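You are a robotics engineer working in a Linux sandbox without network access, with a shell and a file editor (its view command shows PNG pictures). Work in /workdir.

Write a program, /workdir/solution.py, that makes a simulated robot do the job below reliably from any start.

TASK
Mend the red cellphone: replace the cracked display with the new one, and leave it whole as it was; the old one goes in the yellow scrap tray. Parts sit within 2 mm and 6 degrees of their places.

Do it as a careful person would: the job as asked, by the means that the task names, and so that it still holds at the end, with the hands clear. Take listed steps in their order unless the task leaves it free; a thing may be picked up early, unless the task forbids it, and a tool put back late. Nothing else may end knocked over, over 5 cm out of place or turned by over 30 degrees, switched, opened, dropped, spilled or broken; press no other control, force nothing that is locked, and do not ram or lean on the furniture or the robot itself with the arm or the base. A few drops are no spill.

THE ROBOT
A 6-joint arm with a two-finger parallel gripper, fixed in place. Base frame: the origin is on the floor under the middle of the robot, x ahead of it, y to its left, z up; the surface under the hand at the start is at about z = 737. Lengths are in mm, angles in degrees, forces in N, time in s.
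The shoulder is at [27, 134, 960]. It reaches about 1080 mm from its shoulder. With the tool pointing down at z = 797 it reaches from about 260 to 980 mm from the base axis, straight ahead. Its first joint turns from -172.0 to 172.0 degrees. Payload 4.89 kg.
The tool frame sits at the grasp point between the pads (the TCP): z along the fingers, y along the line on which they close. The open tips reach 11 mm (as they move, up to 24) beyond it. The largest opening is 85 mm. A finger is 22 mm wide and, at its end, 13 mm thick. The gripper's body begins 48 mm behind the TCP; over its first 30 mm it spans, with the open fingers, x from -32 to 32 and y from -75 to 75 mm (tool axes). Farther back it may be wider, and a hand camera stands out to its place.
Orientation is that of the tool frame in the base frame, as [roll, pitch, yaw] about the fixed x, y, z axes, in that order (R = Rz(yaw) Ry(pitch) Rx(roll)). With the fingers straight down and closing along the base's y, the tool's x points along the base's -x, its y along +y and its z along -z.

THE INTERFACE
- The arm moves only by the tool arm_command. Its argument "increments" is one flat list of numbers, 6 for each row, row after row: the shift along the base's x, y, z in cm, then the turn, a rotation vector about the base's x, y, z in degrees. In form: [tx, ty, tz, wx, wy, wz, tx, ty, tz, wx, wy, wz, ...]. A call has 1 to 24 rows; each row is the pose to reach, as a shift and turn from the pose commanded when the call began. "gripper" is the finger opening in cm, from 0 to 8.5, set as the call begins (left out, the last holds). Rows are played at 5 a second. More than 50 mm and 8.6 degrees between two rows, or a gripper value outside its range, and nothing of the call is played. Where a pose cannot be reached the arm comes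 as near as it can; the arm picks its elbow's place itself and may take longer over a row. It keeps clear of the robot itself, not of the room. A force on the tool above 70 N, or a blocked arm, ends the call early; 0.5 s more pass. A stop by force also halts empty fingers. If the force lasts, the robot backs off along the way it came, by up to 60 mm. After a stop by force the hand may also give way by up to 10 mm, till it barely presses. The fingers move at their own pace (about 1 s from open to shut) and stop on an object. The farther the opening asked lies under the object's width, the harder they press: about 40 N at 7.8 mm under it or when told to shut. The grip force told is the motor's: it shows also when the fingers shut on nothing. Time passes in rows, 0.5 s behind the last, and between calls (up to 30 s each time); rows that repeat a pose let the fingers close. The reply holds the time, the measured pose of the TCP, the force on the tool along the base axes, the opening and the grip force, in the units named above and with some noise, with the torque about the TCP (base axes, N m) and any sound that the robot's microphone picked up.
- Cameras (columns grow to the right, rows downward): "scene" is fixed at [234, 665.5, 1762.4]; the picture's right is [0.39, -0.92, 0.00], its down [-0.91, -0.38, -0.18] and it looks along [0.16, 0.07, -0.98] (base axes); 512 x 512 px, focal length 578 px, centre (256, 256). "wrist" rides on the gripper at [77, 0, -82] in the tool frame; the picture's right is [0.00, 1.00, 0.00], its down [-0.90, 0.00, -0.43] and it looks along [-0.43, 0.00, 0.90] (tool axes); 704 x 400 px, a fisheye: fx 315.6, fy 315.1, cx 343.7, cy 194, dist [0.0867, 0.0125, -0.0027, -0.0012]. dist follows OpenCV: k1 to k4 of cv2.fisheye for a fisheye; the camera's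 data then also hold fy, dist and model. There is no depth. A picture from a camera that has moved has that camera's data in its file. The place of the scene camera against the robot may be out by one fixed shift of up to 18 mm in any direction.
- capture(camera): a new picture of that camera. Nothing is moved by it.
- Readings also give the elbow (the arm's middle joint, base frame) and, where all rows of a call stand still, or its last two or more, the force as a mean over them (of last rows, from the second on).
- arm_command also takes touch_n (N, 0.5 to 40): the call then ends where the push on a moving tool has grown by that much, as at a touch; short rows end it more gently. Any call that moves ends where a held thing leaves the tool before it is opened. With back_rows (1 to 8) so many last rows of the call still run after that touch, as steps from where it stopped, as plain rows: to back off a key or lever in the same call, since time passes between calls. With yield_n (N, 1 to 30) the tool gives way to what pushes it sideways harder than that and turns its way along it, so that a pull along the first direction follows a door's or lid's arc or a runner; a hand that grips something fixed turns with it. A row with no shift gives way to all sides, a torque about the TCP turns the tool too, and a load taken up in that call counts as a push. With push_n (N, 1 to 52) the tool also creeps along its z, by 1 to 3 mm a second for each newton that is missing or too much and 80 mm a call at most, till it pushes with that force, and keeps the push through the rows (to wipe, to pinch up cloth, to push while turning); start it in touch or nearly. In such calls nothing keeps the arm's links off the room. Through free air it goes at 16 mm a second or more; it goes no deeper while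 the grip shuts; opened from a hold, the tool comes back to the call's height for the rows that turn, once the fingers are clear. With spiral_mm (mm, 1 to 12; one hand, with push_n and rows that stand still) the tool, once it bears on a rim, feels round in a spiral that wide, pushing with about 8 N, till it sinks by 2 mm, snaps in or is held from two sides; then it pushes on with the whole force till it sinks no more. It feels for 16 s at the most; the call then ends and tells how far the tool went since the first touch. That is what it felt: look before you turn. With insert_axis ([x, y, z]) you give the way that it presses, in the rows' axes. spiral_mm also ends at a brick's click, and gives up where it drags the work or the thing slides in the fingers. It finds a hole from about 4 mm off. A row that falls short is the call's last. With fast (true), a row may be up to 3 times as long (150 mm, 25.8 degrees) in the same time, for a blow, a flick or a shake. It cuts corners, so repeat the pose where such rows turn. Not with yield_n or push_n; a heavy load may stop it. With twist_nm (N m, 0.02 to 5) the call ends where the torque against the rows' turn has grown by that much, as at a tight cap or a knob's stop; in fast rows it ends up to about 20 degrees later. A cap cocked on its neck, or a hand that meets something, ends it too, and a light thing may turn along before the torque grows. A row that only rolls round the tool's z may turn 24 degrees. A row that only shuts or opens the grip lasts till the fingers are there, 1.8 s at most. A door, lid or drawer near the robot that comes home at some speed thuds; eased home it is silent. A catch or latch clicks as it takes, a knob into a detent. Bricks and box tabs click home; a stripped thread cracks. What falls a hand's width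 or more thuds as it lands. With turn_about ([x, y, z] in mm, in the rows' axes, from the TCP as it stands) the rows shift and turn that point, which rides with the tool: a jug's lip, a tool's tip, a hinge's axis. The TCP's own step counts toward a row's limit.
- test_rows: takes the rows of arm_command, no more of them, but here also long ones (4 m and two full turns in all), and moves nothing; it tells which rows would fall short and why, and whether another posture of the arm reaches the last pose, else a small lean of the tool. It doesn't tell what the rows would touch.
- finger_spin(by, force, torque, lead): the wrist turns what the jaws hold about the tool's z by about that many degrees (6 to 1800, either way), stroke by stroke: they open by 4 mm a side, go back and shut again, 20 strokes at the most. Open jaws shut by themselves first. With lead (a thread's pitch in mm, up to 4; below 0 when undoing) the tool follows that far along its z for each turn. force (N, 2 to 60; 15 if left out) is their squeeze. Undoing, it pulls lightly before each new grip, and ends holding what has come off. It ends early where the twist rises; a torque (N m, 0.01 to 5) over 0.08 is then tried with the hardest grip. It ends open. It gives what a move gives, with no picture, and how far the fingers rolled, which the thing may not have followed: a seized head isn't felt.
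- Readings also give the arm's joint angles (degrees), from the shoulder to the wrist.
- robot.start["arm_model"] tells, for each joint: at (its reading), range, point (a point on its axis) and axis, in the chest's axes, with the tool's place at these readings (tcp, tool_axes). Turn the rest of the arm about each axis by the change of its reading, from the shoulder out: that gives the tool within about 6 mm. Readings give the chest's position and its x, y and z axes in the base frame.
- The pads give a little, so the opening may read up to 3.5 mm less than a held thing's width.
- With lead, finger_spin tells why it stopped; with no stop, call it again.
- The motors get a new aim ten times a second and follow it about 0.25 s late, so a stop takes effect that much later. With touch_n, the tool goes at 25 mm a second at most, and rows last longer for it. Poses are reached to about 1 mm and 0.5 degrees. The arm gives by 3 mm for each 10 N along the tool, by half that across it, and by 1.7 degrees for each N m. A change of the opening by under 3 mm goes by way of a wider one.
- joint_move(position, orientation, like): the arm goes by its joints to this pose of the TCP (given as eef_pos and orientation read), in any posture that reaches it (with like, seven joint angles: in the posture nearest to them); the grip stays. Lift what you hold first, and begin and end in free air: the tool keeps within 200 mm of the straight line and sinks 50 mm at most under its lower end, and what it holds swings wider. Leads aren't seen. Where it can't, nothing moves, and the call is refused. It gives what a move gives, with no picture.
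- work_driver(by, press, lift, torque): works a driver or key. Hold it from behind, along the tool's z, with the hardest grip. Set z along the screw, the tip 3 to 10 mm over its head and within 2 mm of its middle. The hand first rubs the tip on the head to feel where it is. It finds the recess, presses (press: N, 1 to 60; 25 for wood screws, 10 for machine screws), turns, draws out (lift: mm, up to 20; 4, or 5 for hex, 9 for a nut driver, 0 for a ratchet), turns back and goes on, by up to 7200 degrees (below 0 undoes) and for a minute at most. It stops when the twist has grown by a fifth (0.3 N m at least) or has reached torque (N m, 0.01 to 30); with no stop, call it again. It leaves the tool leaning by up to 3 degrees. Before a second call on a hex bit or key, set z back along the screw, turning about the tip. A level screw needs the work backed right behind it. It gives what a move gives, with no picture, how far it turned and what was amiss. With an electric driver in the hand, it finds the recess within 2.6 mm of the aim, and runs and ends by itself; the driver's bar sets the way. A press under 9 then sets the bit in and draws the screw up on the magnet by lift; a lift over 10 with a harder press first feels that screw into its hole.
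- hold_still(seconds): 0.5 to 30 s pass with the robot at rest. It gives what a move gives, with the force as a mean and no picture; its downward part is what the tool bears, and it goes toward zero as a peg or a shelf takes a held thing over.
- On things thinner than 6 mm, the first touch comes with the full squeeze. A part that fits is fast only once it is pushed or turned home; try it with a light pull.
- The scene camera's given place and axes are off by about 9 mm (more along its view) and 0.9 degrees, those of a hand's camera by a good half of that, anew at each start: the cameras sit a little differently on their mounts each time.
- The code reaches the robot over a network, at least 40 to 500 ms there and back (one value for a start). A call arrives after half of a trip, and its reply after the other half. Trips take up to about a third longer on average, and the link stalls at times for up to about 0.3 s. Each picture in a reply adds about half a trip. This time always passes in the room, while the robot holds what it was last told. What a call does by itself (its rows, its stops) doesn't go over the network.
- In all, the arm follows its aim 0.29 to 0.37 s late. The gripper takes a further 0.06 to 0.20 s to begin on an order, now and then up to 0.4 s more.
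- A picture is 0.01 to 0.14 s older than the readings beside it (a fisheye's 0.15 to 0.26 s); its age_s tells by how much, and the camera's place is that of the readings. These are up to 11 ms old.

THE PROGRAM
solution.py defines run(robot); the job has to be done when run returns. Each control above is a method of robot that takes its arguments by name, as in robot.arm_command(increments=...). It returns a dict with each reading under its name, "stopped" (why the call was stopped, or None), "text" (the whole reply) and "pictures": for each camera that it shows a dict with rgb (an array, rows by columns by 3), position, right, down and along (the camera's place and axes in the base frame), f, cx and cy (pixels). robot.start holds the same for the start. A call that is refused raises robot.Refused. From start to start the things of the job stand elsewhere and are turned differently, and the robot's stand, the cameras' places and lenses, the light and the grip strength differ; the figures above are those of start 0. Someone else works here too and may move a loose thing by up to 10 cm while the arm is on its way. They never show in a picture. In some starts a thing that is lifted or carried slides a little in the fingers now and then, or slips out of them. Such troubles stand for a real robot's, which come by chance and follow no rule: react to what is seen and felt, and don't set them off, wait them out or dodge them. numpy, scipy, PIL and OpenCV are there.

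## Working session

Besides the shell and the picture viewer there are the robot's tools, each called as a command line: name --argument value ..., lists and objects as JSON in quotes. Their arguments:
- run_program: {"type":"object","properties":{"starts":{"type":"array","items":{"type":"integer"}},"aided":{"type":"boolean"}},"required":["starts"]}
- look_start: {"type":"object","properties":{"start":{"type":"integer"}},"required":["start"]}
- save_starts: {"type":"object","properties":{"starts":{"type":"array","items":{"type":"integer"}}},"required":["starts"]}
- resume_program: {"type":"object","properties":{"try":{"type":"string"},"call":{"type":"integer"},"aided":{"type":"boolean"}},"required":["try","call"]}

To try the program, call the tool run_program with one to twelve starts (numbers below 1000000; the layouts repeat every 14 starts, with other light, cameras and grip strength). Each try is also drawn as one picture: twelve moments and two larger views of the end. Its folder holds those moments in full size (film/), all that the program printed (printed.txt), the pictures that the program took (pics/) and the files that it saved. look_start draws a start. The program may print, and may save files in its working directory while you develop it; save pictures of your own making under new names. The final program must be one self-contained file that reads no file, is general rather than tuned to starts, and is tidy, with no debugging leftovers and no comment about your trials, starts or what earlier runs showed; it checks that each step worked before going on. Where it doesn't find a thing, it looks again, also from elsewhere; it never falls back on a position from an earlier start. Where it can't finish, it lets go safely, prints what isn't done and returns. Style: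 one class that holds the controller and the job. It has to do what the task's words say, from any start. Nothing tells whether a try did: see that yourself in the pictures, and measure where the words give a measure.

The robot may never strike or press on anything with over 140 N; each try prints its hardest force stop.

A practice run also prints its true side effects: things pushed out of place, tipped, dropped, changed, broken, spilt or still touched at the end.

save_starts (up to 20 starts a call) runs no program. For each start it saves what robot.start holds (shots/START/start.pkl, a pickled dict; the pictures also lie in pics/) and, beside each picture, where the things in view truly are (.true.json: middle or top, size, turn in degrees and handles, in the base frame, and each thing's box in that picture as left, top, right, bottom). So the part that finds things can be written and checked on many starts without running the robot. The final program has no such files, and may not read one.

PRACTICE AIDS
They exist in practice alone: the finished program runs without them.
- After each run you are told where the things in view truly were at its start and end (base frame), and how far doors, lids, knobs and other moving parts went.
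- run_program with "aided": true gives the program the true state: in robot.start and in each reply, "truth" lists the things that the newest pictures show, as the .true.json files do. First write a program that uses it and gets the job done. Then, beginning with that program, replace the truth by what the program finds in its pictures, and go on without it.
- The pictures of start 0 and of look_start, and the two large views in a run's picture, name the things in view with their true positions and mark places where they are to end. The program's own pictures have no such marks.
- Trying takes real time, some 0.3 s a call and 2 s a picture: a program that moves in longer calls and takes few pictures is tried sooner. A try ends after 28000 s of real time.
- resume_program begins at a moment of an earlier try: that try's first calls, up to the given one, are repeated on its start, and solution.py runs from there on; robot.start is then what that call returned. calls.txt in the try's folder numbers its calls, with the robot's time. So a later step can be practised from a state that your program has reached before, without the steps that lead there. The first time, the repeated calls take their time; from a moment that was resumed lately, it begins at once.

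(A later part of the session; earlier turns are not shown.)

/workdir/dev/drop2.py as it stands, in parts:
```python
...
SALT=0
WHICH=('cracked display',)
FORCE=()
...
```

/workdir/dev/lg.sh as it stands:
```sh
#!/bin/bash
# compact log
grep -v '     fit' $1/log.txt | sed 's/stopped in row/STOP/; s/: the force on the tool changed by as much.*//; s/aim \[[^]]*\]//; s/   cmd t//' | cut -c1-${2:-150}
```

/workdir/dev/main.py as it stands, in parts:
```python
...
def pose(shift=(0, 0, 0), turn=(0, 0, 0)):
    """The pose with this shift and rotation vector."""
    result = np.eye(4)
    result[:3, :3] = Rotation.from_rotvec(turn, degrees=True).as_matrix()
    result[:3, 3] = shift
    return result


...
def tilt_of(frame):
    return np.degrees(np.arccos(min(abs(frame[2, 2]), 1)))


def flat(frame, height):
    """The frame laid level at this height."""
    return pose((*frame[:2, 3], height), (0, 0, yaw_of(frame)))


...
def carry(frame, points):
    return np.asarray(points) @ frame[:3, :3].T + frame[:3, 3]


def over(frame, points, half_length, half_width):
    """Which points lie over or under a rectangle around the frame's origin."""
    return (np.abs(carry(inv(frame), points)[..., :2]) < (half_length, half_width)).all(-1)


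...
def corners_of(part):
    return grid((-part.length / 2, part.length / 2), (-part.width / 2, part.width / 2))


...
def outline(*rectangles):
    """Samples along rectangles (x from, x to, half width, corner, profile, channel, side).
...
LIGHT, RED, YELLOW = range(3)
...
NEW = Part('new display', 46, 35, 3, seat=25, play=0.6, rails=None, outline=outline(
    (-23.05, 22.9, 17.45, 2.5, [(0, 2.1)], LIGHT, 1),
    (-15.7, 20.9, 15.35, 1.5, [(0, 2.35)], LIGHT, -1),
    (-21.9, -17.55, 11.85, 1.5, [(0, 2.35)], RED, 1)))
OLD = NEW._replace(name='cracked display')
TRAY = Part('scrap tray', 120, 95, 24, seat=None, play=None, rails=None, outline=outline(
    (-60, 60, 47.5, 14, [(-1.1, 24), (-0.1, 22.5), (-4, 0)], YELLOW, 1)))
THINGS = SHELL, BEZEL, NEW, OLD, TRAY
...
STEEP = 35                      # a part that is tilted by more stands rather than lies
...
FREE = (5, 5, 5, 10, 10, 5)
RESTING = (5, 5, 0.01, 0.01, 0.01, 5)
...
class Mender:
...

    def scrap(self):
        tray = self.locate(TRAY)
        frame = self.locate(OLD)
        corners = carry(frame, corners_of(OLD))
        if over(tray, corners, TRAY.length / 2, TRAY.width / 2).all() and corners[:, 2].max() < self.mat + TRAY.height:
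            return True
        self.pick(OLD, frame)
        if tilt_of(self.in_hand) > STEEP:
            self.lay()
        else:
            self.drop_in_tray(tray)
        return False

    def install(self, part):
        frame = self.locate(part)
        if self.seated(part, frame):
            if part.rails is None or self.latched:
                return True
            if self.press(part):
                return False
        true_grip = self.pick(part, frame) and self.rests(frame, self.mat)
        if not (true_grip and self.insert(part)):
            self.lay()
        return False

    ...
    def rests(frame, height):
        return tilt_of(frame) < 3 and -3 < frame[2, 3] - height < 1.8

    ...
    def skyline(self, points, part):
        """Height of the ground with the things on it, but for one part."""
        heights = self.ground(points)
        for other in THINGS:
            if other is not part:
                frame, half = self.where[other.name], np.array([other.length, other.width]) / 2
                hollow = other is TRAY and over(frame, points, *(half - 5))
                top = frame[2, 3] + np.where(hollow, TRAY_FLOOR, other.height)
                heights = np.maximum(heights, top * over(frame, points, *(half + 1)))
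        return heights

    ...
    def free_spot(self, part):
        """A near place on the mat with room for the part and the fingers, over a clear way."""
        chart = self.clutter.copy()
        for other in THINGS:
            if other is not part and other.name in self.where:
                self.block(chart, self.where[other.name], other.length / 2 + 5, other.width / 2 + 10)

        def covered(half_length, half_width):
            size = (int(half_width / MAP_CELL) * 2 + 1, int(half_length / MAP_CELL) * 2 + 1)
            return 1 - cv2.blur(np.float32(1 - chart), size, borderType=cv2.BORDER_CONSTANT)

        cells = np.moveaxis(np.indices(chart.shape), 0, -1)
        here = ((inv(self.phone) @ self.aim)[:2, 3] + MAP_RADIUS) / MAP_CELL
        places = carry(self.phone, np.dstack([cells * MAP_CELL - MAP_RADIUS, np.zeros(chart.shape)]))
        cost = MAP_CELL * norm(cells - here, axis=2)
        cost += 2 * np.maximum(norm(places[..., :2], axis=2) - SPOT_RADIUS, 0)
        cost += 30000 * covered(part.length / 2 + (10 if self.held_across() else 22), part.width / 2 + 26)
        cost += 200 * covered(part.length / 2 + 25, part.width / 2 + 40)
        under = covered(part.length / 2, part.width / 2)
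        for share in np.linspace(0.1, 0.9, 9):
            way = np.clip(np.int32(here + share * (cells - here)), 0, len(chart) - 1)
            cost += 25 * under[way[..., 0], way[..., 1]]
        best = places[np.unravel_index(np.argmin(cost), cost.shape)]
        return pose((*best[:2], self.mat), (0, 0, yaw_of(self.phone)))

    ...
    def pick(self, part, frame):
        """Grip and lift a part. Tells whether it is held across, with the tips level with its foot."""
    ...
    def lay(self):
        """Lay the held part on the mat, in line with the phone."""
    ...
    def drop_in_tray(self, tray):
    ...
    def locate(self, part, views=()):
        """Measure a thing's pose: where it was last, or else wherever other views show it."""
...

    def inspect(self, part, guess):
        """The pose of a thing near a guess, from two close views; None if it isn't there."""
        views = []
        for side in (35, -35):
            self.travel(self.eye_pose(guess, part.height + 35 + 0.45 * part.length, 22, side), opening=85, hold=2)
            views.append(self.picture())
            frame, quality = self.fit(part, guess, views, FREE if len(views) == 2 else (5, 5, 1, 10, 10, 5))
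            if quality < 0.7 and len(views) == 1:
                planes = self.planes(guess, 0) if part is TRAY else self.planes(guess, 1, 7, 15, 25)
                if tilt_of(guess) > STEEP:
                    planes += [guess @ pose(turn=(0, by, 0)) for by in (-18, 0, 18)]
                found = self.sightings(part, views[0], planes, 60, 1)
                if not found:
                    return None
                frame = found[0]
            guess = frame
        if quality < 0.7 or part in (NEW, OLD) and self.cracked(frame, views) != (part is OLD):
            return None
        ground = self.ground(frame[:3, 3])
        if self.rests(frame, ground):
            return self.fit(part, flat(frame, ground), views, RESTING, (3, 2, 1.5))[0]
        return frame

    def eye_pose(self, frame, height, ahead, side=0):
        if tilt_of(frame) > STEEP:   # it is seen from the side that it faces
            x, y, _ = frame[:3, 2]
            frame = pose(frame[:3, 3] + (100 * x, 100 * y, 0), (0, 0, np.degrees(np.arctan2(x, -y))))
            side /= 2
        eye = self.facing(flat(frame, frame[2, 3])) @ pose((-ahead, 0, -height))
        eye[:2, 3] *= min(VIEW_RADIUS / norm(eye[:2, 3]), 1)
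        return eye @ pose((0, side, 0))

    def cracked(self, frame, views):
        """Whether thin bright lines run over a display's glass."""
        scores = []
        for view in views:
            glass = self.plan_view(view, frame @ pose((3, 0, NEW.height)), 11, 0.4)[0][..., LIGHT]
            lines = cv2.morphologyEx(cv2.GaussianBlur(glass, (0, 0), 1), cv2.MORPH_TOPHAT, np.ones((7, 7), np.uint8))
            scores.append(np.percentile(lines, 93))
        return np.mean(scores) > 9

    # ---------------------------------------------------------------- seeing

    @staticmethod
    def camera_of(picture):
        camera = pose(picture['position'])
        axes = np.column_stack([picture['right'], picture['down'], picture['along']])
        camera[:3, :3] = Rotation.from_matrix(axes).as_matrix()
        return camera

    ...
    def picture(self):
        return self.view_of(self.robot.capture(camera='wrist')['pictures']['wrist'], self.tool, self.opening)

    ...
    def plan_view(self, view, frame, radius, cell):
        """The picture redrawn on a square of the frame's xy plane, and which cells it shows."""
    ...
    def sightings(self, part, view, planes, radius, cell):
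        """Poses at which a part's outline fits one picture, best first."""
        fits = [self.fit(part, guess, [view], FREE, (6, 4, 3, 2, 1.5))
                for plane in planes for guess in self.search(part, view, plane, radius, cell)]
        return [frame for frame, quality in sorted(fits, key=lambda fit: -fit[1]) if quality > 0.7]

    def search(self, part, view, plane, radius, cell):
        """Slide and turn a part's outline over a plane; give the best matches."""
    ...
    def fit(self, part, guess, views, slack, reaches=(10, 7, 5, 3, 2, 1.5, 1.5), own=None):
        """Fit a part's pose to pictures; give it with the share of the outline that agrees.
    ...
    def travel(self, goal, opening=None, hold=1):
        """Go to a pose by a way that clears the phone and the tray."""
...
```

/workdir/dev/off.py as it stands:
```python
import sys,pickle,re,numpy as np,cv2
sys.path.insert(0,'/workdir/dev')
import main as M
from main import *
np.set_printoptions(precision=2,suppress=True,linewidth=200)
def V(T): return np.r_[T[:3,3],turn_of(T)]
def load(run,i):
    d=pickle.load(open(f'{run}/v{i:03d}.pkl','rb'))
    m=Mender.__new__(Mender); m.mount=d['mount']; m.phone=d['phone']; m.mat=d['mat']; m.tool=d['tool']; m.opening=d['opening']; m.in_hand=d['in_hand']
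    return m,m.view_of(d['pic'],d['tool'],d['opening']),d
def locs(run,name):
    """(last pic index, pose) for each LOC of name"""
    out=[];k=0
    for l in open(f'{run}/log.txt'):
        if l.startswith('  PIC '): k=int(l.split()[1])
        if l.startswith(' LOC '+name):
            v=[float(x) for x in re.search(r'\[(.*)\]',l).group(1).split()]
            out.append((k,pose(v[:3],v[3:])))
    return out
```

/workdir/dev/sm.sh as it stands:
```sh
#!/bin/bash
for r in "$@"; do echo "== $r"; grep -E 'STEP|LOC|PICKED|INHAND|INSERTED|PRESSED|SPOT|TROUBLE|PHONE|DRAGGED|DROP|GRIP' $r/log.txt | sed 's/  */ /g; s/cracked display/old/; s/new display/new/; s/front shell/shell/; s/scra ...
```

View /tmp/show.png

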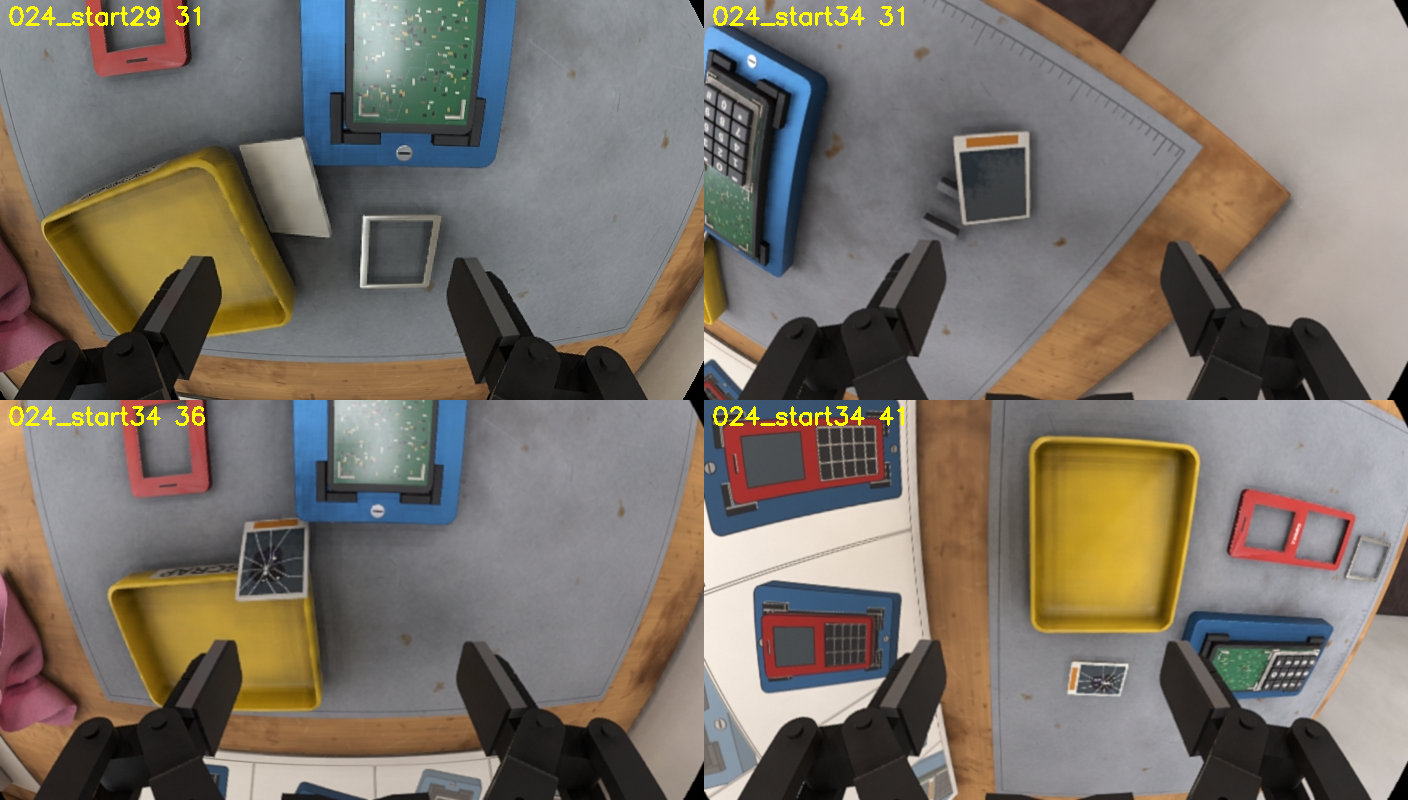

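```bash
cd /workdir && python - <<'EOF'
s=open('dev/main.py').read()
s=s.replace("""OLD = NEW._replace(name='cracked display')
""","""OLD = NEW._replace(name='cracked display')
OLD_UPSIDE_DOWN = OLD._replace(outline=outline((-23, 23, 17.5, 2.5, [(0, 2.8), (0, 0.3)], LIGHT, 1)))
""")
old=s[s.index("    def scrap(self"):s.index("    def install(self")]
new='''    def scrap(self):
        tray = self.locate(TRAY)
        try:
            part, frame = OLD, self.locate(OLD)
        except Unseen:
            part, frame = OLD_UPSIDE_DOWN, self.locate(OLD_UPSIDE_DOWN)
        corners = carry(frame, corners_of(part))
        if over(tray, corners, TRAY.length / 2, TRAY.width / 2).all() and corners[:, 2].max() < self.mat + TRAY.height:
            return True
        self.pick(part, frame)
        if tilt_of(self.in_hand) > STEEP:
            self.lay()
        else:
            self.drop_in_tray(tray)
        return False

'''
s=s.replace(old,new)
s=s.replace("            if other is not part:\n","            if other.name != part.name:\n")
s=s.replace("            if other is not part and other.name in self.where:\n","            if other.name != part.name:\n")
old=s[s.index("    def inspect(self"):s.index("    def eye_pose(self")]
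new='''    def inspect(self, part, guess):
        """The pose of a thing near a guess, from two close views; None if it isn't there."""
        def view_from(side):
            self.travel(self.eye_pose(guess, part.height + 35 + 0.45 * part.length, 22, side), opening=85, hold=2)
            return self.picture()

        views = [view_from(35)]
        frame, quality = self.fit(part, guess, views, (5, 5, 1, 10, 10, 5))
        if quality < 0.7:
            planes = self.planes(guess, 0) if part is TRAY else self.planes(guess, 1, 7, 15, 25)
            if tilt_of(guess) > STEEP:
                planes += [guess @ pose(turn=(0, by, 0)) for by in (-18, 0, 18)]
            frame = next(iter(self.sightings(part, views[0], planes, 60, 1)), None)
            if frame is None:
                return None
        guess = frame
        views.append(view_from(-35))
        frame, quality = self.fit_either_end(part, guess, views)
        if quality < 0.7 or not self.is_this_one(part, frame, views):
            return None
        ground = self.ground(frame[:3, 3])
        if self.rests(frame, ground):
            return self.fit(part, flat(frame, ground), views, RESTING, (3, 2, 1.5))[0]
        return frame

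    def fit_either_end(self, part, guess, views):
        ends = pose(), pose(turn=(0, 0, 180)), pose((5, 0, 0), (0, 0, 180))
        return max((self.fit(part, guess @ end, views, FREE) for end in ends), key=lambda fit: fit[1])

    def is_this_one(self, part, frame, views):
        """Tell the displays apart: a back has no glass, and thin bright lines run over cracked glass."""
        if part is OLD_UPSIDE_DOWN:
            return self.fit_either_end(OLD, frame, views)[1] < 0.6
        if part is not OLD and part is not NEW:
            return True
        scores = []
        for view in views:
            glass = self.plan_view(view, frame @ pose((3, 0, NEW.height)), 11, 0.4)[0][..., LIGHT]
            lines = cv2.morphologyEx(cv2.GaussianBlur(glass, (0, 0), 1), cv2.MORPH_TOPHAT, np.ones((7, 7), np.uint8))
            scores.append(np.percentile(lines, 93))
        return (np.mean(scores) > 9) == (part is OLD)

'''
s=s.replace(old,new)
i=s.index("    def cracked(self"); j=s.index("    # ---------------------------------------------------------------- seeing")
s=s[:i]+s[j:]
open('dev/main.py','w').write(s)
EOF
grep -n "part in\|is not part\|is part" dev/main.py
cat > dev/t32.py <<'EOF'
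from off import *
import time
B=OLD_UPSIDE_DOWN
run='runs/024_start29'
for i in range(29,48):
    m,v,d=load(run,i)
    fits=[m.fit(B,g,[v],FREE,(6,4,3,2,1.5)) for p in m.planes(pose((429,638,737)),1,7,15,25) for g in m.search(B,v,p,60,1)]
    fits.sort(key=lambda f:-f[1])
    print(i,V(d['tool'])[:3],[(f[:3,3].round(),round(tilt_of(f)),round(float(q),2),round(float(m.fit_either_end(OLD,f,[v])[1]),2)) for f,q in fits[:3] if q>0.6])
run='runs/024_start34'
for k,f in locs(run,'cracked display'):
    m,v,d=load(run,k); v2=load(run,k-1)[1]
    g,q=m.fit_either_end(OLD,f,[v2,v]); print(k,V(f),V(g),q,m.is_this_one(OLD,g,[v2,v]), 'as back', m.fit_either_end(B,f,[v2,v])[1], m.is_this_one(B,g,[v2,v]))
for k,f in locs(run,'bezel')+locs(run,'new display'):
    m,v,d=load(run,k); v2=load(run,k-1)[1]
    g,q=m.fit_either_end(B,f,[v2,v]); print(k,V(f),'as back',round(q,2),round(m.fit_either_end(OLD,g,[v2,v])[1],2))
EOF
python dev/t32.py
```

```text
164:        self.held = None        # the part in the hand, its pose there, the opening on it
216:        for part in (TRAY, NEW):
360:        for part in (BEZEL, OLD):
510:        """Set the held part into its seat and let go. Tells whether that worked."""
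29 [436.5 591.7 849.8] [(array([433., 657., 744.]), 7, 0.83, 0.51), (array([435., 652., 750.]), 10, 0.81, 0.51), (array([371., 693., 763.]), 5, 0.81, 0.52)]
30 [503.3 611.9 849.6] [(array([436., 650., 752.]), 11, 0.86, 0.65), (array([430., 660., 737.]), 6, 0.84, 0.65), (array([433., 656., 744.]), 8, 0.82, 0.64)]
31 [451.5 672.2 795.3] []
32 [256.  700.4 977.6] [(array([377., 696., 754.]), 17, 0.74, 0.53), (array([373., 696., 748.]), 13, 0.72, 0.51), (array([372., 697., 762.]), 13, 0.7, 0.51)]
33 [296.4 854.7 799.2] []
34 [297.5 786.7 799. ] [(array([406., 695., 738.]), 2, 0.72, 0.47), (array([397., 699., 744.]), 1, 0.72, 0.48), (array([419., 698., 743.]), 0, 0.65, 0.43)]
35 [360.2 731.2 798.5] []
36 [347.  731.  798.5] [(array([476., 671., 740.]), 4, 0.76, 0.47), (array([372., 700., 750.]), 3, 0.67, 0.36), (array([378., 696., 742.]), 1, 0.65, 0.31)]
37 [342.7 736.9 806.6] [(array([378., 695., 741.]), 1, 0.7, 0.38), (array([377., 696., 743.]), 0, 0.69, 0.4), (array([371., 697., 752.]), 1, 0.69, 0.4)]
38 [356.1 731.6 805.1] [(array([396., 697., 743.]), 2, 0.64, 0.36), (array([375., 696., 741.]), 5, 0.63, 0.42)]
39 [429.6 699.7 977.2] [(array([433., 655., 752.]), 9, 0.65, 0.57), (array([369., 696., 761.]), 3, 0.63, 0.41)]
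40 [490.9 658.9 810. ] [(array([473., 704., 737.]), 4, 0.94, 0.61), (array([432., 656., 740.]), 12, 0.86, 0.54), (array([433., 655., 741.]), 12, 0.86, 0.54)]
41 [451.5 591.3 810. ] [(array([433., 649., 748.]), 25, 0.86, 0.46), (array([433., 648., 749.]), 26, 0.84, 0.46), (array([436., 652., 742.]), 23, 0.81, 0.47)]
42 [421.8 738.2 819.8] []
43 [472.4 568.8 819.5] [(array([436., 658., 739.]), 6, 0.7, 0.44), (array([370., 691., 760.]), 2, 0.69, 0.44), (array([435., 655., 742.]), 6, 0.67, 0.43)]
44 [303.6 622.  819.4] [(array([456., 697., 752.]), 3, 0.76, 0.54), (array([441., 658., 737.]), 10, 0.63, 0.5), (array([433., 649., 748.]), 11, 0.62, 0.55)]
45 [472.2 674.2 819.6] [(array([434., 653., 741.]), 14, 0.92, 0.51), (array([433., 654., 739.]), 13, 0.91, 0.5), (array([433., 654., 739.]), 13, 0.89, 0.5)]
46 [349.7 604.3 977.3] [(array([437., 653., 738.]), 12, 0.88, 0.59), (array([436., 651., 744.]), 11, 0.81, 0.59), (array([434., 647., 751.]), 14, 0.78, 0.63)]
47 [295.1 857.6 798.4] []
26 [375.32 699.56 758.83   0.     0.    -0.11] [375.35 699.56 758.51  -0.24   0.33  -0.06] 0.9888059701492538 True as back 0.96875 False
37 [ 442.51  649.29  757.98   74.83    2.65 -159.7 ] [439.21 649.05 753.97   1.74 -50.2    3.79] 0.8642710856537322 True as back 0.9222080568472544 False
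43 [478.77 727.74 736.83   0.     0.     0.28] [484.41 727.66 735.99  -1.15   0.31 179.89] 0.99873937398047 True as back 0.9765625 False
48 [496.59 608.8  740.32  -0.19  -0.63   3.27] [ 501.96  609.11  740.29   -0.15   -0.4  -176.69] 0.9856327593030029 True as back 0.9060327967007955 False
72 [496.63 608.76 740.74  -0.46   0.02   3.36] [ 501.91  609.07  740.72   -0.37   -0.87 -176.64] 0.9871383956415737 True as back 0.8671875 False
19 [375.07 699.89 758.84   0.     0.     0.03] as back 0.63 0.59
22 [255.58 599.94 736.83  -0.     0.    -0.15] as back 0.7 0.44
58 [255.62 600.09 736.83   0.     0.    -0.32] as back 0.68 0.43
61 [375.59 699.51 758.83   0.    -0.    -0.59] as back 0.66 0.61
63 [375.13 699.99 758.83  -0.     0.    -0.2 ] as back 0.7 0.64
12 [280.84 837.62 741.49 -15.24  -4.    30.18] as back 0.98 0.98
50 [280.72 837.4  742.01 -15.75  -3.79  30.18] as back 0.98 0.98
53 [387.65 787.18 736.83   0.     0.     0.43] as back 0.91 1.0
56 [375.39 699.86 758.83  -0.    -0.     0.07] as back 0.94 0.99
```

```bash
cd /workdir && python - <<'EOF'
s=open('dev/main.py').read()
old=s[s.index("    def is_this_one(self"):s.index("    def eye_pose(self")]
new='''    def is_this_one(self, part, frame, views):
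        """Tell the displays apart: a back is plain white, and thin bright lines run over cracked glass."""
        if part.name not in (OLD.name, NEW.name):
            return True
        whiteness, lines = [], []
        for view in views:
            glass = self.plan_view(view, frame @ pose((3, 0, part.height)), 11, 0.4)[0][..., LIGHT]
            ridges = cv2.morphologyEx(cv2.GaussianBlur(glass, (0, 0), 1), cv2.MORPH_TOPHAT, np.ones((7, 7), np.uint8))
            whiteness.append(np.percentile(glass, 5) / np.median(view.levels[..., LIGHT]))
            lines.append(np.percentile(ridges, 93))
        return np.mean(whiteness) > 1.1 if part is OLD_UPSIDE_DOWN else (np.mean(lines) > 9) == (part is OLD)

'''
s=s.replace(old,new)
open('dev/main.py','w').write(s)
EOF
cat > dev/t33.py <<'EOF'
from off import *
B=OLD_UPSIDE_DOWN
def wh(m,v,f): 
    g=m.plan_view(v,f@pose((3,0,3)),11,0.4)[0][...,0]; return round(float(np.percentile(g,5)/np.median(v.levels[...,0])),2)
run='runs/024_start29'
m,v,d=load(run,41); f=m.sightings(B,v,m.planes(pose((429,638,737)),1,7,15,25),60,1)[0]; print(V(f))
for i in (29,30,31,40,41,43,44,45,46):
    m,v,d=load(run,i); print(i,wh(m,v,f),round(m.fit(B,f,[v],FREE)[1],2))
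import glob
for run in sorted(glob.glob('runs/02[34]_*')):
  out=[]
  for n in ('bezel','new display','cracked display'):
    out.append(max(wh(*load(run,k)[:2],f) for k,f in locs(run,n)) if locs(run,n) else None)
  print(run,out)
EOF
python dev/t33.py; cat dev/main.py dev/debug.py dev/drop2.py > solution.py
```

```text
[433.37 648.61 748.23  23.57   9.55  13.95]
29 0.89 0.63
30 1.02 0.54
31 0.5 0.96
40 0.87 0.7
41 1.06 0.88
43 1.26 0.7
44 1.29 0.82
45 0.69 0.88
46 1.05 0.98
runs/023_start18 [0.84, 0.49, 0.55]
runs/023_start28 [0.83, 0.48, 0.39]
runs/023_start33 [0.84, 0.41, 0.23]
runs/023_start35 [0.83, 0.5, 0.38]
runs/024_start29 [0.87, 0.48, 0.2]
runs/024_start30 [0.77, 0.55, 0.3]
runs/024_start31 [0.83, 0.52, 0.26]
runs/024_start33 [0.86, 0.47, 0.3]
runs/024_start34 [0.84, 0.54, 0.36]
runs/024_start47 [0.84, 0.51, 0.29]
```

```bash
cd /workdir && sed -i 's/np.mean(whiteness) > 1.1 /np.mean(whiteness) > 0.92 /' dev/main.py && sed -i "s/WHICH=('cracked display',)/WHICH=('cracked display','new display','bezel')/" dev/drop2.py && cat dev/main.py dev/debug.py dev/drop2.py > solution.py
```

```text
(no output)
```

run_program --starts '[29,43,36,38,39,40]' --aided true

```text
start 29: the program ran to its end; ended at 605 s after 320 calls; force stops 0; side effects: none; picture: runs/025_start29/film.png
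truly, at the start (base frame, mm): keypad middle [323.0, 700.0, 762.0], turned -90.0 degrees; new display middle [274.0, 821.0, 742.0], turned -90.0 degrees; cellphone body middle [350.0, 700.0, 756.0], turned -90.0 degrees; red front shell middle [350.0, 700.0, 762.0], turned -90.0 degrees; cracked display middle [375.0, 700.0, 761.0], turned -90.0 degrees; scrap top [476.0, 581.0, 741.0], turned -73.0 degrees; orange cloth middle [349.0, 309.0, 749.0]
truly, at the end (base frame, mm): keypad middle [323.0, 700.0, 762.0], turned -90.0 degrees; new display middle [375.0, 700.0, 761.0], turned -90.0 degrees; cellphone body middle [350.0, 700.0, 756.0], turned -90.0 degrees; display bezel middle [375.0, 700.0, 761.0], turned -90.0 degrees; red front shell middle [350.0, 700.0, 762.0], turned -90.0 degrees; cracked display middle [475.0, 582.0, 742.0], turned -73.0 degrees; scrap top [476.0, 581.0, 741.0], turned -73.0 degrees; yellow scrap tray middle [476.0, 581.0, 749.0], turned -73.0 degrees; pink cloth middle [534.0, 363.0, 752.0]; leaflet middle [739.0, 716.0, 868.0], turned -93.0 degrees; orange cloth middle [349.0, 309.0, 749.0]; yellow neck ring middle [552.0, 193.0, 740.0], turned -90.0 degrees
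take the bezel off: test drop of bezel
take the cracked display out: test drop of cracked display
fit the new display: test drop of new display
The phone is mended and the cracked display is in the tray.

start 43: the program ran to its end; ended at 1249 s after 651 calls; force stops 0; side effects: none; picture: runs/025_start43/film.png
truly, at the start (base frame, mm): keypad middle [323.0, 700.0, 762.0], turned -90.0 degrees; new display middle [274.0, 821.0, 742.0], turned -90.0 degrees; cellphone body middle [350.0, 700.0, 756.0], turned -90.0 degrees; display bezel middle [375.0, 700.0, 761.0], turned -90.0 degrees; red front shell middle [350.0, 700.0, 762.0], turned -90.0 degrees; cracked display middle [375.0, 700.0, 761.0], turned -90.0 degrees; scrap top [476.0, 581.0, 741.0], turned -73.0 degrees; pink cloth middle [534.0, 363.0, 752.0]; yellow scrap tray middle [476.0, 581.0, 749.0], turned -73.0 degrees; orange cloth middle [349.0, 309.0, 749.0]; yellow neck ring middle [552.0, 193.0, 740.0], turned -90.0 degrees
truly, at the end (base frame, mm): keypad middle [324.0, 700.0, 762.0], turned -90.0 degrees; new display middle [375.0, 700.0, 761.0], turned -90.0 degrees; cellphone body middle [350.0, 700.0, 756.0], turned -90.0 degrees; red front shell middle [350.0, 700.0, 762.0], turned -90.0 degrees; cracked display middle [476.0, 579.0, 742.0], turned 18.0 degrees; scrap top [476.0, 580.0, 741.0], turned -73.0 degrees; yellow scrap tray middle [476.0, 580.0, 749.0], turned -73.0 degrees; leaflet middle [739.0, 716.0, 868.0], turned -93.0 degrees; pink cloth middle [534.0, 363.0, 752.0]; orange cloth middle [349.0, 309.0, 749.0]
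take the bezel off: test drop of bezel
take the bezel off: the fingers missed the bezel
take the cracked display out: test drop of cracked display
take the cracked display out: the fingers did not get down beside the cracked display
fit the new display: test drop of new display
fit the new display: the fingers did not get down beside the new display
The phone is mended and the cracked display is in the tray.

start 36: the program ran to its end; ended at 617 s after 390 calls; force stops 0; side effects: none; picture: runs/025_start36/film.png
truly, at the start (base frame, mm): keypad middle [323.0, 700.0, 762.0], turned -90.0 degrees; new display middle [334.0, 815.0, 744.0], turned -118.0 degrees; cellphone body middle [350.0, 700.0, 756.0], turned -90.0 degrees; red front shell middle [350.0, 700.0, 762.0], turned -90.0 degrees; cracked display middle [375.0, 700.0, 761.0], turned -90.0 degrees; scrap top [490.0, 587.0, 741.0], turned -88.0 degrees; mist pump middle [555.0, 115.0, 749.0], turned 174.0 degrees; yellow neck ring middle [552.0, 193.0, 740.0], turned -90.0 degrees; orange cloth middle [349.0, 309.0, 749.0]; pink cloth middle [534.0, 363.0, 752.0]; purple bottle middle [552.0, 25.0, 787.0], turned -90.0 degrees; leaflet middle [724.0, 25.0, 868.0], turned -90.0 degrees
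truly, at the end (base frame, mm): keypad middle [324.0, 700.0, 762.0], turned -90.0 degrees; new display middle [375.0, 700.0, 761.0], turned -90.0 degrees; cellphone body middle [350.0, 700.0, 756.0], turned -90.0 degrees; display bezel middle [375.0, 700.0, 761.0], turned -90.0 degrees; red front shell middle [350.0, 700.0, 762.0], turned -90.0 degrees; cracked display middle [490.0, 587.0, 742.0], turned -89.0 degrees; scrap top [491.0, 588.0, 741.0], turned -88.0 degrees; yellow scrap tray middle [491.0, 588.0, 749.0], turned -88.0 degrees; pink cloth middle [534.0, 363.0, 752.0]; leaflet middle [712.0, 752.0, 868.0], turned -80.0 degrees; orange cloth middle [349.0, 309.0, 749.0]; yellow neck ring middle [552.0, 193.0, 740.0], turned -90.0 degrees
take the bezel off: test drop of bezel
take the cracked display out: test drop of cracked display
take the cracked display out: something is in the way
fit the new display: test drop of new display
fit the new display: the new display slipped out of the fingers
The phone is mended and the cracked display is in the tray.

start 38: the program ran to its end; ended at 463 s after 307 calls; force stops 0; side effects: none; picture: runs/025_start38/film.png
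truly, at the start (base frame, mm): keypad middle [323.0, 700.0, 762.0], turned -90.0 degrees; new display middle [313.0, 818.0, 746.0], turned -103.0 degrees; cellphone body middle [350.0, 700.0, 756.0], turned -90.0 degrees; display bezel middle [375.0, 700.0, 761.0], turned -90.0 degrees; red front shell middle [350.0, 700.0, 762.0], turned -90.0 degrees; cracked display middle [375.0, 700.0, 761.0], turned -90.0 degrees; scrap top [496.0, 575.0, 741.0], turned -100.0 degrees; yellow neck ring middle [552.0, 193.0, 740.0], turned -90.0 degrees; mist pump middle [555.0, 115.0, 749.0], turned 174.0 degrees; pink cloth middle [534.0, 363.0, 752.0]; purple bottle middle [552.0, 25.0, 787.0], turned -90.0 degrees; leaflet middle [724.0, 25.0, 868.0], turned -90.0 degrees; orange cloth middle [349.0, 309.0, 749.0]; yellow scrap tray middle [496.0, 575.0, 749.0], turned -100.0 degrees
truly, at the end (base frame, mm): keypad middle [323.0, 700.0, 762.0], turned -90.0 degrees; new display middle [375.0, 700.0, 761.0], turned -90.0 degrees; cellphone body middle [350.0, 700.0, 756.0], turned -90.0 degrees; display bezel middle [375.0, 700.0, 761.0], turned -90.0 degrees; red front shell middle [350.0, 700.0, 762.0], turned -90.0 degrees; cracked display middle [496.0, 575.0, 742.0], turned -100.0 degrees; scrap top [496.0, 575.0, 741.0], turned -100.0 degrees; yellow scrap tray middle [496.0, 575.0, 749.0], turned -100.0 degrees; pink cloth middle [534.0, 363.0, 752.0]; leaflet middle [717.0, 688.0, 868.0], turned -91.0 degrees; orange cloth middle [349.0, 309.0, 749.0]; yellow neck ring middle [552.0, 193.0, 740.0], turned -90.0 degrees; mist pump middle [555.0, 115.0, 749.0], turned 174.0 degrees
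take the bezel off: test drop of bezel
take the cracked display out: test drop of cracked display
fit the new display: test drop of new display
The phone is mended and the cracked display is in the tray.

start 39: the program ran to its end; ended at 400 s after 234 calls; force stops 0; side effects: kp display is still touched; picture: runs/025_start39/film.png
truly, at the start (base frame, mm): keypad middle [323.0, 700.0, 762.0], turned -90.0 degrees; new display middle [312.0, 811.0, 745.0], turned -117.0 degrees; cellphone body middle [350.0, 700.0, 756.0], turned -90.0 degrees; red front shell middle [350.0, 700.0, 762.0], turned -90.0 degrees; cracked display middle [375.0, 700.0, 761.0], turned -90.0 degrees; scrap top [492.0, 622.0, 741.0], turned -89.0 degrees
truly, at the end (base frame, mm): keypad middle [323.0, 700.0, 762.0], turned -90.0 degrees; new display middle [417.0, 801.0, 789.0], turned -90.0 degrees; cellphone body middle [350.0, 700.0, 756.0], turned -90.0 degrees; display bezel middle [478.0, 734.0, 739.0], turned -91.0 degrees; red front shell middle [350.0, 586.0, 740.0], turned -90.0 degrees; cracked display middle [493.0, 622.0, 742.0], turned -89.0 degrees; scrap top [493.0, 620.0, 741.0], turned -88.0 degrees; yellow scrap tray middle [493.0, 620.0, 749.0], turned -88.0 degrees; leaflet middle [744.0, 631.0, 868.0], turned -98.0 degrees
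take the bezel off: test drop of bezel
take the cracked display out: test drop of cracked display
fit the new display: the arm does not reach that far
fit the new display: the arm does not reach that far
fit the new display: the arm does not reach that far
fit the new display: the arm does not reach that far
fit the new display: the arm does not reach that far
fit the new display: the arm does not reach that far
fit the new display: the arm does not reach that far
fit the new display: the arm does not reach that far
fit the new display: the arm does not reach that far
fit the new display: the arm does not reach that far
fit the new display: the arm does not reach that far
fit the new display: the arm does not reach that far
fit the new display: the arm does not reach that far
fit the new display: the arm does not reach that far
fit the new display: the arm does not reach that far
fit the new display: the arm does not reach that far
Not done: fit the new display; fit the bezel; fit the front shell; have the cracked display lie in the scrap tray
move the hand clear: the arm does not reach that far
move the hand clear: the arm does not reach that far
move the hand clear: the arm does not reach that far
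move the hand clear: the arm does not reach that far
move the hand clear: the arm does not reach that far
move the hand clear: the arm does not reach that far
move the hand clear: the arm does not reach that far
move the hand clear: the arm does not reach that far
move the hand clear: the arm does not reach that far
move the hand clear: the arm does not reach that far
move the hand clear: the arm does not reach that far
move the hand clear: the arm does not reach that far
move the hand clear: the arm does not reach that far
move the hand clear: the arm does not reach that far
move the hand clear: the arm does not reach that far
move the hand clear: the arm does not reach that far

start 40: the program ran to its end; ended at 564 s after 291 calls; force stops 0; side effects: none; picture: runs/025_start40/film.png
truly, at the start (base frame, mm): keypad middle [323.0, 700.0, 762.0], turned -90.0 degrees; new display middle [317.0, 826.0, 746.0], turned -115.0 degrees; cellphone body middle [350.0, 700.0, 756.0], turned -90.0 degrees; red front shell middle [350.0, 700.0, 762.0], turned -90.0 degrees; cracked display middle [375.0, 700.0, 761.0], turned -90.0 degrees; scrap top [489.0, 622.0, 741.0], turned -82.0 degrees
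truly, at the end (base frame, mm): keypad middle [323.0, 700.0, 762.0], turned -90.0 degrees; new display middle [375.0, 700.0, 761.0], turned -90.0 degrees; cellphone body middle [350.0, 700.0, 756.0], turned -90.0 degrees; display bezel middle [375.0, 700.0, 761.0], turned -90.0 degrees; red front shell middle [350.0, 700.0, 762.0], turned -90.0 degrees; cracked display middle [488.0, 621.0, 742.0], turned -82.0 degrees; scrap top [489.0, 622.0, 741.0], turned -82.0 degrees; yellow scrap tray middle [489.0, 622.0, 749.0], turned -82.0 degrees; leaflet middle [742.0, 665.0, 868.0], turned -95.0 degrees; pink cloth middle [534.0, 363.0, 752.0]; orange cloth middle [349.0, 309.0, 749.0]; yellow neck ring middle [552.0, 193.0, 740.0], turned -90.0 degrees
take the bezel off: test drop of bezel
take the cracked display out: test drop of cracked display
fit the new display: test drop of new display
fit the new display: the fingers did not get down beside the new display
The phone is mended and the cracked display is in the tray.
```

```bash
cd /workdir && dev/lg.sh runs/025_start39 170 | sed -n '/STEP fit the new/,$p' | sed 's/\[(.*//' | head -42; tail -5 runs/025_start39/calls.txt | cut -c1-400
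```

```text
STEP fit the new display 335.7 cpu 44
 341.0 n 20 p [289.3, 778.1, 802.7] o [-179.9, 0.0, -32.9]  F [-0.4, 0.5, -0.2] op 85.4 0.1   
 342.5 n 3 p [277.5, 787.4, 803.1] o [-179.8, 0.0, -25.7]  F [-0.13, 0.48, 0.16] op 85.4 0.2   
  PIC 57 
 344.5 n 4 p [308.6, 852.6, 799.7] o [-179.9, 0.1, -25.7]  F [0.1, 0.69, 0.67] op 85.4 0.0   
  PIC 58 
 LOC new display [312.11 810.87 743.13  13.82   3.55 -26.38] q0.71 344.5
 PICK new display
 GRIP 27 46 [-9.42  9.42 89.64] [ 0.    0.   20.23]
 348.9 n 14 p [315.2, 809.0, 802.4] o [173.5, 0.9, -115.9]  F [0.0, 0.7, -0.2] op 53.8 0.1   
 351.5 n 9 p [314.3, 808.8, 771.4] o [173.5, 0.9, -115.8]  F [-1.0, -0.3, -0.1] op 53.8 0.0 T  
 352.7 n 2 p [314.4, 809.0, 770.4] o [173.5, 0.9, -115.8]  F [-0.4, -0.1, -0.6] op 53.8 0.1   
 355.8 n 11 p [313.5, 809.6, 762.1] o [173.5, 0.9, -115.8]  F [-0.2, 0.2, 0.3] op 53.8 0.1 T  
 357.6 n 3 p [313.5, 809.5, 762.3] o [173.5, 0.9, -115.8]  F [0.25, 0.31, 0.25] op 46.0 12.2   
 359.4 n 5 p [313.5, 810.1, 776.8] o [173.5, 0.9, -115.8]  F [-0.3, 0.3, -0.1] op 46.0 12.1 T  
 PICKED False
 SPOT new display [420.09 807.95 736.93   0.     0.    -0.04]
 361.1 n 4 p [313.4, 810.1, 807.5] o [173.5, 0.9, -115.8]  F [-0.5, 0.1, -0.6] op 46.0 11.8   
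 363.3 n 7 p [405.8, 810.3, 806.8] o [-179.9, -9.7, -93.1]  F [1.5, -0.4, 0.6] op 46.0 12.0   
 TROUBLE the arm does not reach that far
 SPOT new display [420.09 807.95 736.93   0.     0.    -0.04]
 364.3 n 2 p [407.2, 809.6, 806.4] o [-179.9, -9.8, -92.6]  F [-0.7, -0.3, -0.1] op 46.0 12.0   
 SPOT new display [420.09 807.95 736.93   0.     0.    -0.04]
 365.4 n 2 p [408.3, 808.8, 806.3] o [-179.9, -9.8, -92.6]  F [0.1, -0.2, -0.4] op 46.0 12.0   
 SPOT new display [420.09 807.95 736.93   0.     0.    -0.04]
 366.4 n 2 p [409.6, 808.3, 806.6] o [-179.9, -9.8, -92.1]  F [-0.1, -0.4, -0.5] op 46.0 12.6   
 SPOT new display [420.09 807.95 736.93   0.     0.    -0.04]
 367.5 n 2 p [409.6, 807.4, 806.5] o [-179.7, -10.2, -91.6]  F [-0.2, 0.3, -0.5] op 46.0 11.5   
 SPOT new display [420.09 807.95 736.93   0.     0.    -0.04]
 368.5 n 2 p [411.0, 806.6, 806.6] o [-179.7, -10.2, -91.7]  F [0.3, -0.4, -0.4] op 46.0 12.2   
 SPOT new display [420.09 807.95 736.93   0.     0.    -0.04]
 369.7 n 2 p [411.8, 806.7, 805.7] o [-179.7, -10.2, -91.7]  F [0.7, -0.5, -0.6] op 46.0 12.1   
 SPOT new display [420.09 807.95 736.93   0.     0.    -0.04]
 370.7 n 1 p [411.7, 806.5, 807.1] o [-179.7, -10.2, -91.7]  F [0.0, -0.3, -0.1] op 46.0 12.5   
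 371.8 n 2 p [412.3, 806.3, 807.0] o [-179.7, -10.2, -91.1]  F [0.5, -0.3, -0.7] op 46.0 11.7   
 SPOT new display [420.09 807.95 736.93   0.     0.    -0.04]
 372.8 n 2 p [413.1, 805.8, 807.2] o [-179.7, -10.2, -91.2]  F [-0.5, 0.1, -0.8] op 46.0 11.6   
 SPOT new display [420.09 807.95 736.93   0.     0.    -0.04]
 373.9 n 2 p [413.2, 805.8, 807.1] o [-179.7, -10.2, -91.2]  F [0.2, -0.2, -0.3] op 46.0 11.6   
 SPOT new display [420.09 807.95 736.93   0.     0.    -0.04]
 374.9 n 2 p [414.2, 805.3, 806.9] o [-179.7, -10.3, -90.7]  F [-0.1, -0.8, -0.1] op 46.0 11.8   
 SPOT new display [420.09 807.95 736.93   0.     0.    -0.04]
230 395.4 s arm_command
231 396.4 s arm_command
232 397.5 s arm_command
233 398.5 s arm_command
234 399.6 s arm_command
```

```bash
cd /workdir && for s in 43 36 40; do dev/sm.sh runs/025_start$s | grep -vE 'LOC tray|SPOT|INHAND' | sed -n '/DROP/,/STEP fit the bezel/p' | cut -c1-90; echo; done
```

```text
 DROP bezel [382.43 675.04 773.18 0.1 0. 0.1 ]
 TROUBLE test drop of bezel
 LOC bezel [382.41 657.62 745.71 29.26 0.37 1.03] q0.97 195.7
 GRIP 13 46 [ 0. -0. 90.] [ 0. -0. 24.05]
 TROUBLE the fingers missed the bezel
 LOC bezel [381.1 656.51 746.52 28.89 -0.82 0.04] q0.97 227.6
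 GRIP 13 46 [ 0. -0. 90.] [-6.4 -0. 21.65]
 PICKED False
 LOC bezel [480.36 704.55 736.98 0. 0. -0.15] q0.99 272.2
STEP take the old out 272.2 cpu 34
 LOC old [375.43 699.99 758.98 0. -0. -0.06] q0.99 287.0
 GRIP 1 35 [ 0. -0. 0.] [ 0. 0. 23.14]
 PICKED True
 DROP old [427.83 637.86 771.48 -0.1 0.1 -0.1 ]
 TROUBLE test drop of old
 LOC old [432.67 650.36 744.6 24.13 7.28 18.51] q0.73 572.4
 GRIP 9 46 [ 0. -0. 90.] [ 0. -0. 21.65]
 TROUBLE the fingers did not get down beside the old
 LOC old [433.23 651.44 742.84 24.71 5.37 17.92] q1.00 823.2
 GRIP 11 46 [-9.42 9.42 89.64] [ 0. 0. 19.49]
 PICKED False
 LOC old [475.61 579.36 739.93 0.14 -2.93 -72.86] q0.85 945.8
STEP fit the new 945.8 cpu 164
 LOC new [274.38 821.12 740.45 0.15 -9.02 -0.12] q0.71 953.1
 GRIP 20 35 [ 0. -0. 0.] [ 0. 0. 23.14]
 PICKED True
 LOC new [242.98 693.9 736.98 0. 0. -0.3 ] q1.00 990.0
 GRIP 23 35 [ 0. -0. 0.] [ 0. 0. 23.14]
 PICKED True
 DROP new [389.47 745.42 772.28 0.3 -0.3 -0.4 ]
 TROUBLE test drop of new
 LOC new [392.32 747.73 746.04 -32.69 0.16 0.06] q0.70 1015.4
 GRIP 10 46 [ 9.42 -9.42 89.64] [-5.71 -0. 20.58]
 TROUBLE the fingers did not get down beside the new
 LOC new [392.12 747.56 746.47 -32.86 0.26 0.08] q0.70 1036.5
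 GRIP 10 46 [ 9.42 -9.42 89.64] [ 0. -0. 22.01]
 PICKED False
 LOC new [374.75 786.04 736.98 0. 0. -0.4 ] q1.00 1080.3
 GRIP 46 35 [ 0. -0. 0.] [ 0. 0. 23.14]
 PICKED True
 INSERTED True False
 LOC new [375.4 699.84 758.98 0. -0. 0.04] q1.00 1110.0
STEP fit the bezel 1110.0 cpu 167

 DROP bezel [422.11 740.62 771.63 0.3 -0. -0.2 ]
 TROUBLE test drop of bezel
 LOC bezel [419.59 737.13 748.05 -23.78 15.56 -7.95] q0.92 112.2
 GRIP 17 46 [ 18.82 -18.82 88.56] [ 0. -0. 20.29]
 PICKED False
 LOC bezel [478.29 713.55 736.93 -0. 0. -0.18] q1.00 150.8
STEP take the old out 150.8 cpu 13
 LOC old [375.25 699.78 758.93 0. 0. 0.07] q1.00 162.3
 GRIP 1 35 [ 0. -0. 0.] [ 0. 0. 23.14]
 PICKED True
 DROP old [438.21 638.14 771.73 0.1 0.2 0.3 ]
 TROUBLE test drop of old
 LOC old [436.04 638.2 755.9 0.41 -54.32 1.76] q0.92 284.3
 GRIP 13 35 [ 0. 24. 0.] [ 0. 0. 24.99]
 PICKED False
 TROUBLE something is in the way
 LOC old [251.29 523.87 736.93 -0. 0. 0.04] q1.00 338.8
 GRIP 46 35 [ 0. -0. 0.] [ 0. 0. 23.14]
 PICKED True
 LOC old [490.57 587.17 740.74 0.11 0.32 1.28] q0.75 377.7
STEP fit the new 377.7 cpu 47
 LOC new [333.63 815.3 742. 2.99 13.22 -27.67] q0.72 385.7
 GRIP 19 35 [ 0. -0. 0.] [ 0. 0. 23.14]
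 PICKED True
 LOC new [243.83 739.21 736.93 0. -0. 0.16] q1.00 423.8
 GRIP 27 35 [ 0. -0. 0.] [ 0. 0. 23.14]
 PICKED True
 DROP new [414.73 688.9 771.63 0. 0. -0.1 ]
 TROUBLE test drop of new
 LOC new [432. 691.36 746.34 -0.08 25.26 -0.07] q0.73 446.2
 GRIP 14 35 [ 0. -0. 0.] [ 0. 0. 23.14]
 PICKED True
 TROUBLE the new slipped out of the fingers
 LOC new [429.7 782.14 736.93 -0. -0. -0.41] q1.00 471.7
 GRIP 46 35 [ 0. -0. 0.] [ 0. 0. 23.14]
 PICKED True
 INSERTED True False
 LOC new [374.89 699.65 758.93 -0. 0. -0.22] q1.00 499.5
STEP fit the bezel 499.5 cpu 50

 DROP bezel [415.15 736.28 771.01 0.2 -0.1 0. ]
 TROUBLE test drop of bezel
 LOC bezel [409.09 734.61 748.78 -35.67 4.68 -7.64] q0.87 139.2
 GRIP 10 46 [ 9.42 -9.42 89.64] [ 0. -0. 20.82]
 PICKED False
 LOC bezel [476.4 744.83 737.31 0. 0. -0.71] q0.99 188.2
STEP take the old out 188.2 cpu 14
 LOC old [374.98 699.61 759.31 0. 0. -0.41] q0.99 204.0
 GRIP 1 35 [ 0. -0. 0.] [ 0. 0. 23.14]
 PICKED True
 DROP old [431.56 661.9 771.91 -0. 0.2 0.3 ]
 TROUBLE test drop of old
 LOC old [427.29 659.47 759.35 1.34 -10.63 -0.49] q0.74 241.5
 GRIP 35 35 [ 0. -12. 0.] [ 0. 0. 21.04]
 PICKED False
 LOC old [487.87 620.94 740.78 0.23 0.13 8.37] q0.74 288.9
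STEP fit the new 288.9 cpu 18
 LOC new [316.98 826.45 744.13 0.16 0.58 -25.07] q0.71 298.8
 GRIP 50 35 [ 0. -0. 0.] [ 0. 0. 23.14]
 PICKED True
 DROP new [394.58 745.72 771.44 0.2 -0.04 -25.2 ]
 TROUBLE test drop of new
 LOC new [407.16 750.45 745.77 -29.23 0.45 0.06] q0.64 335.1
 GRIP 14 46 [ 0. -0. 90.] [ 0. -0. 21.65]
 TROUBLE the fingers did not get down beside the new
 LOC new [407.08 750.75 745.44 -29.18 -0.09 0.04] q0.70 361.0
 GRIP 14 46 [ 0. -0. 90.] [-5.83 -0. 21.65]
 PICKED False
 LOC new [426.53 819.76 737.31 0. 0. 0.15] q0.98 409.0
 GRIP 46 35 [ 0. -0. 0.] [ 0. 0. 23.14]
 PICKED True
 INSERTED True False
 LOC new [375.21 699.83 759.31 -0. 0. 0.04] q0.99 450.9
STEP fit the bezel 450.9 cpu 22
```

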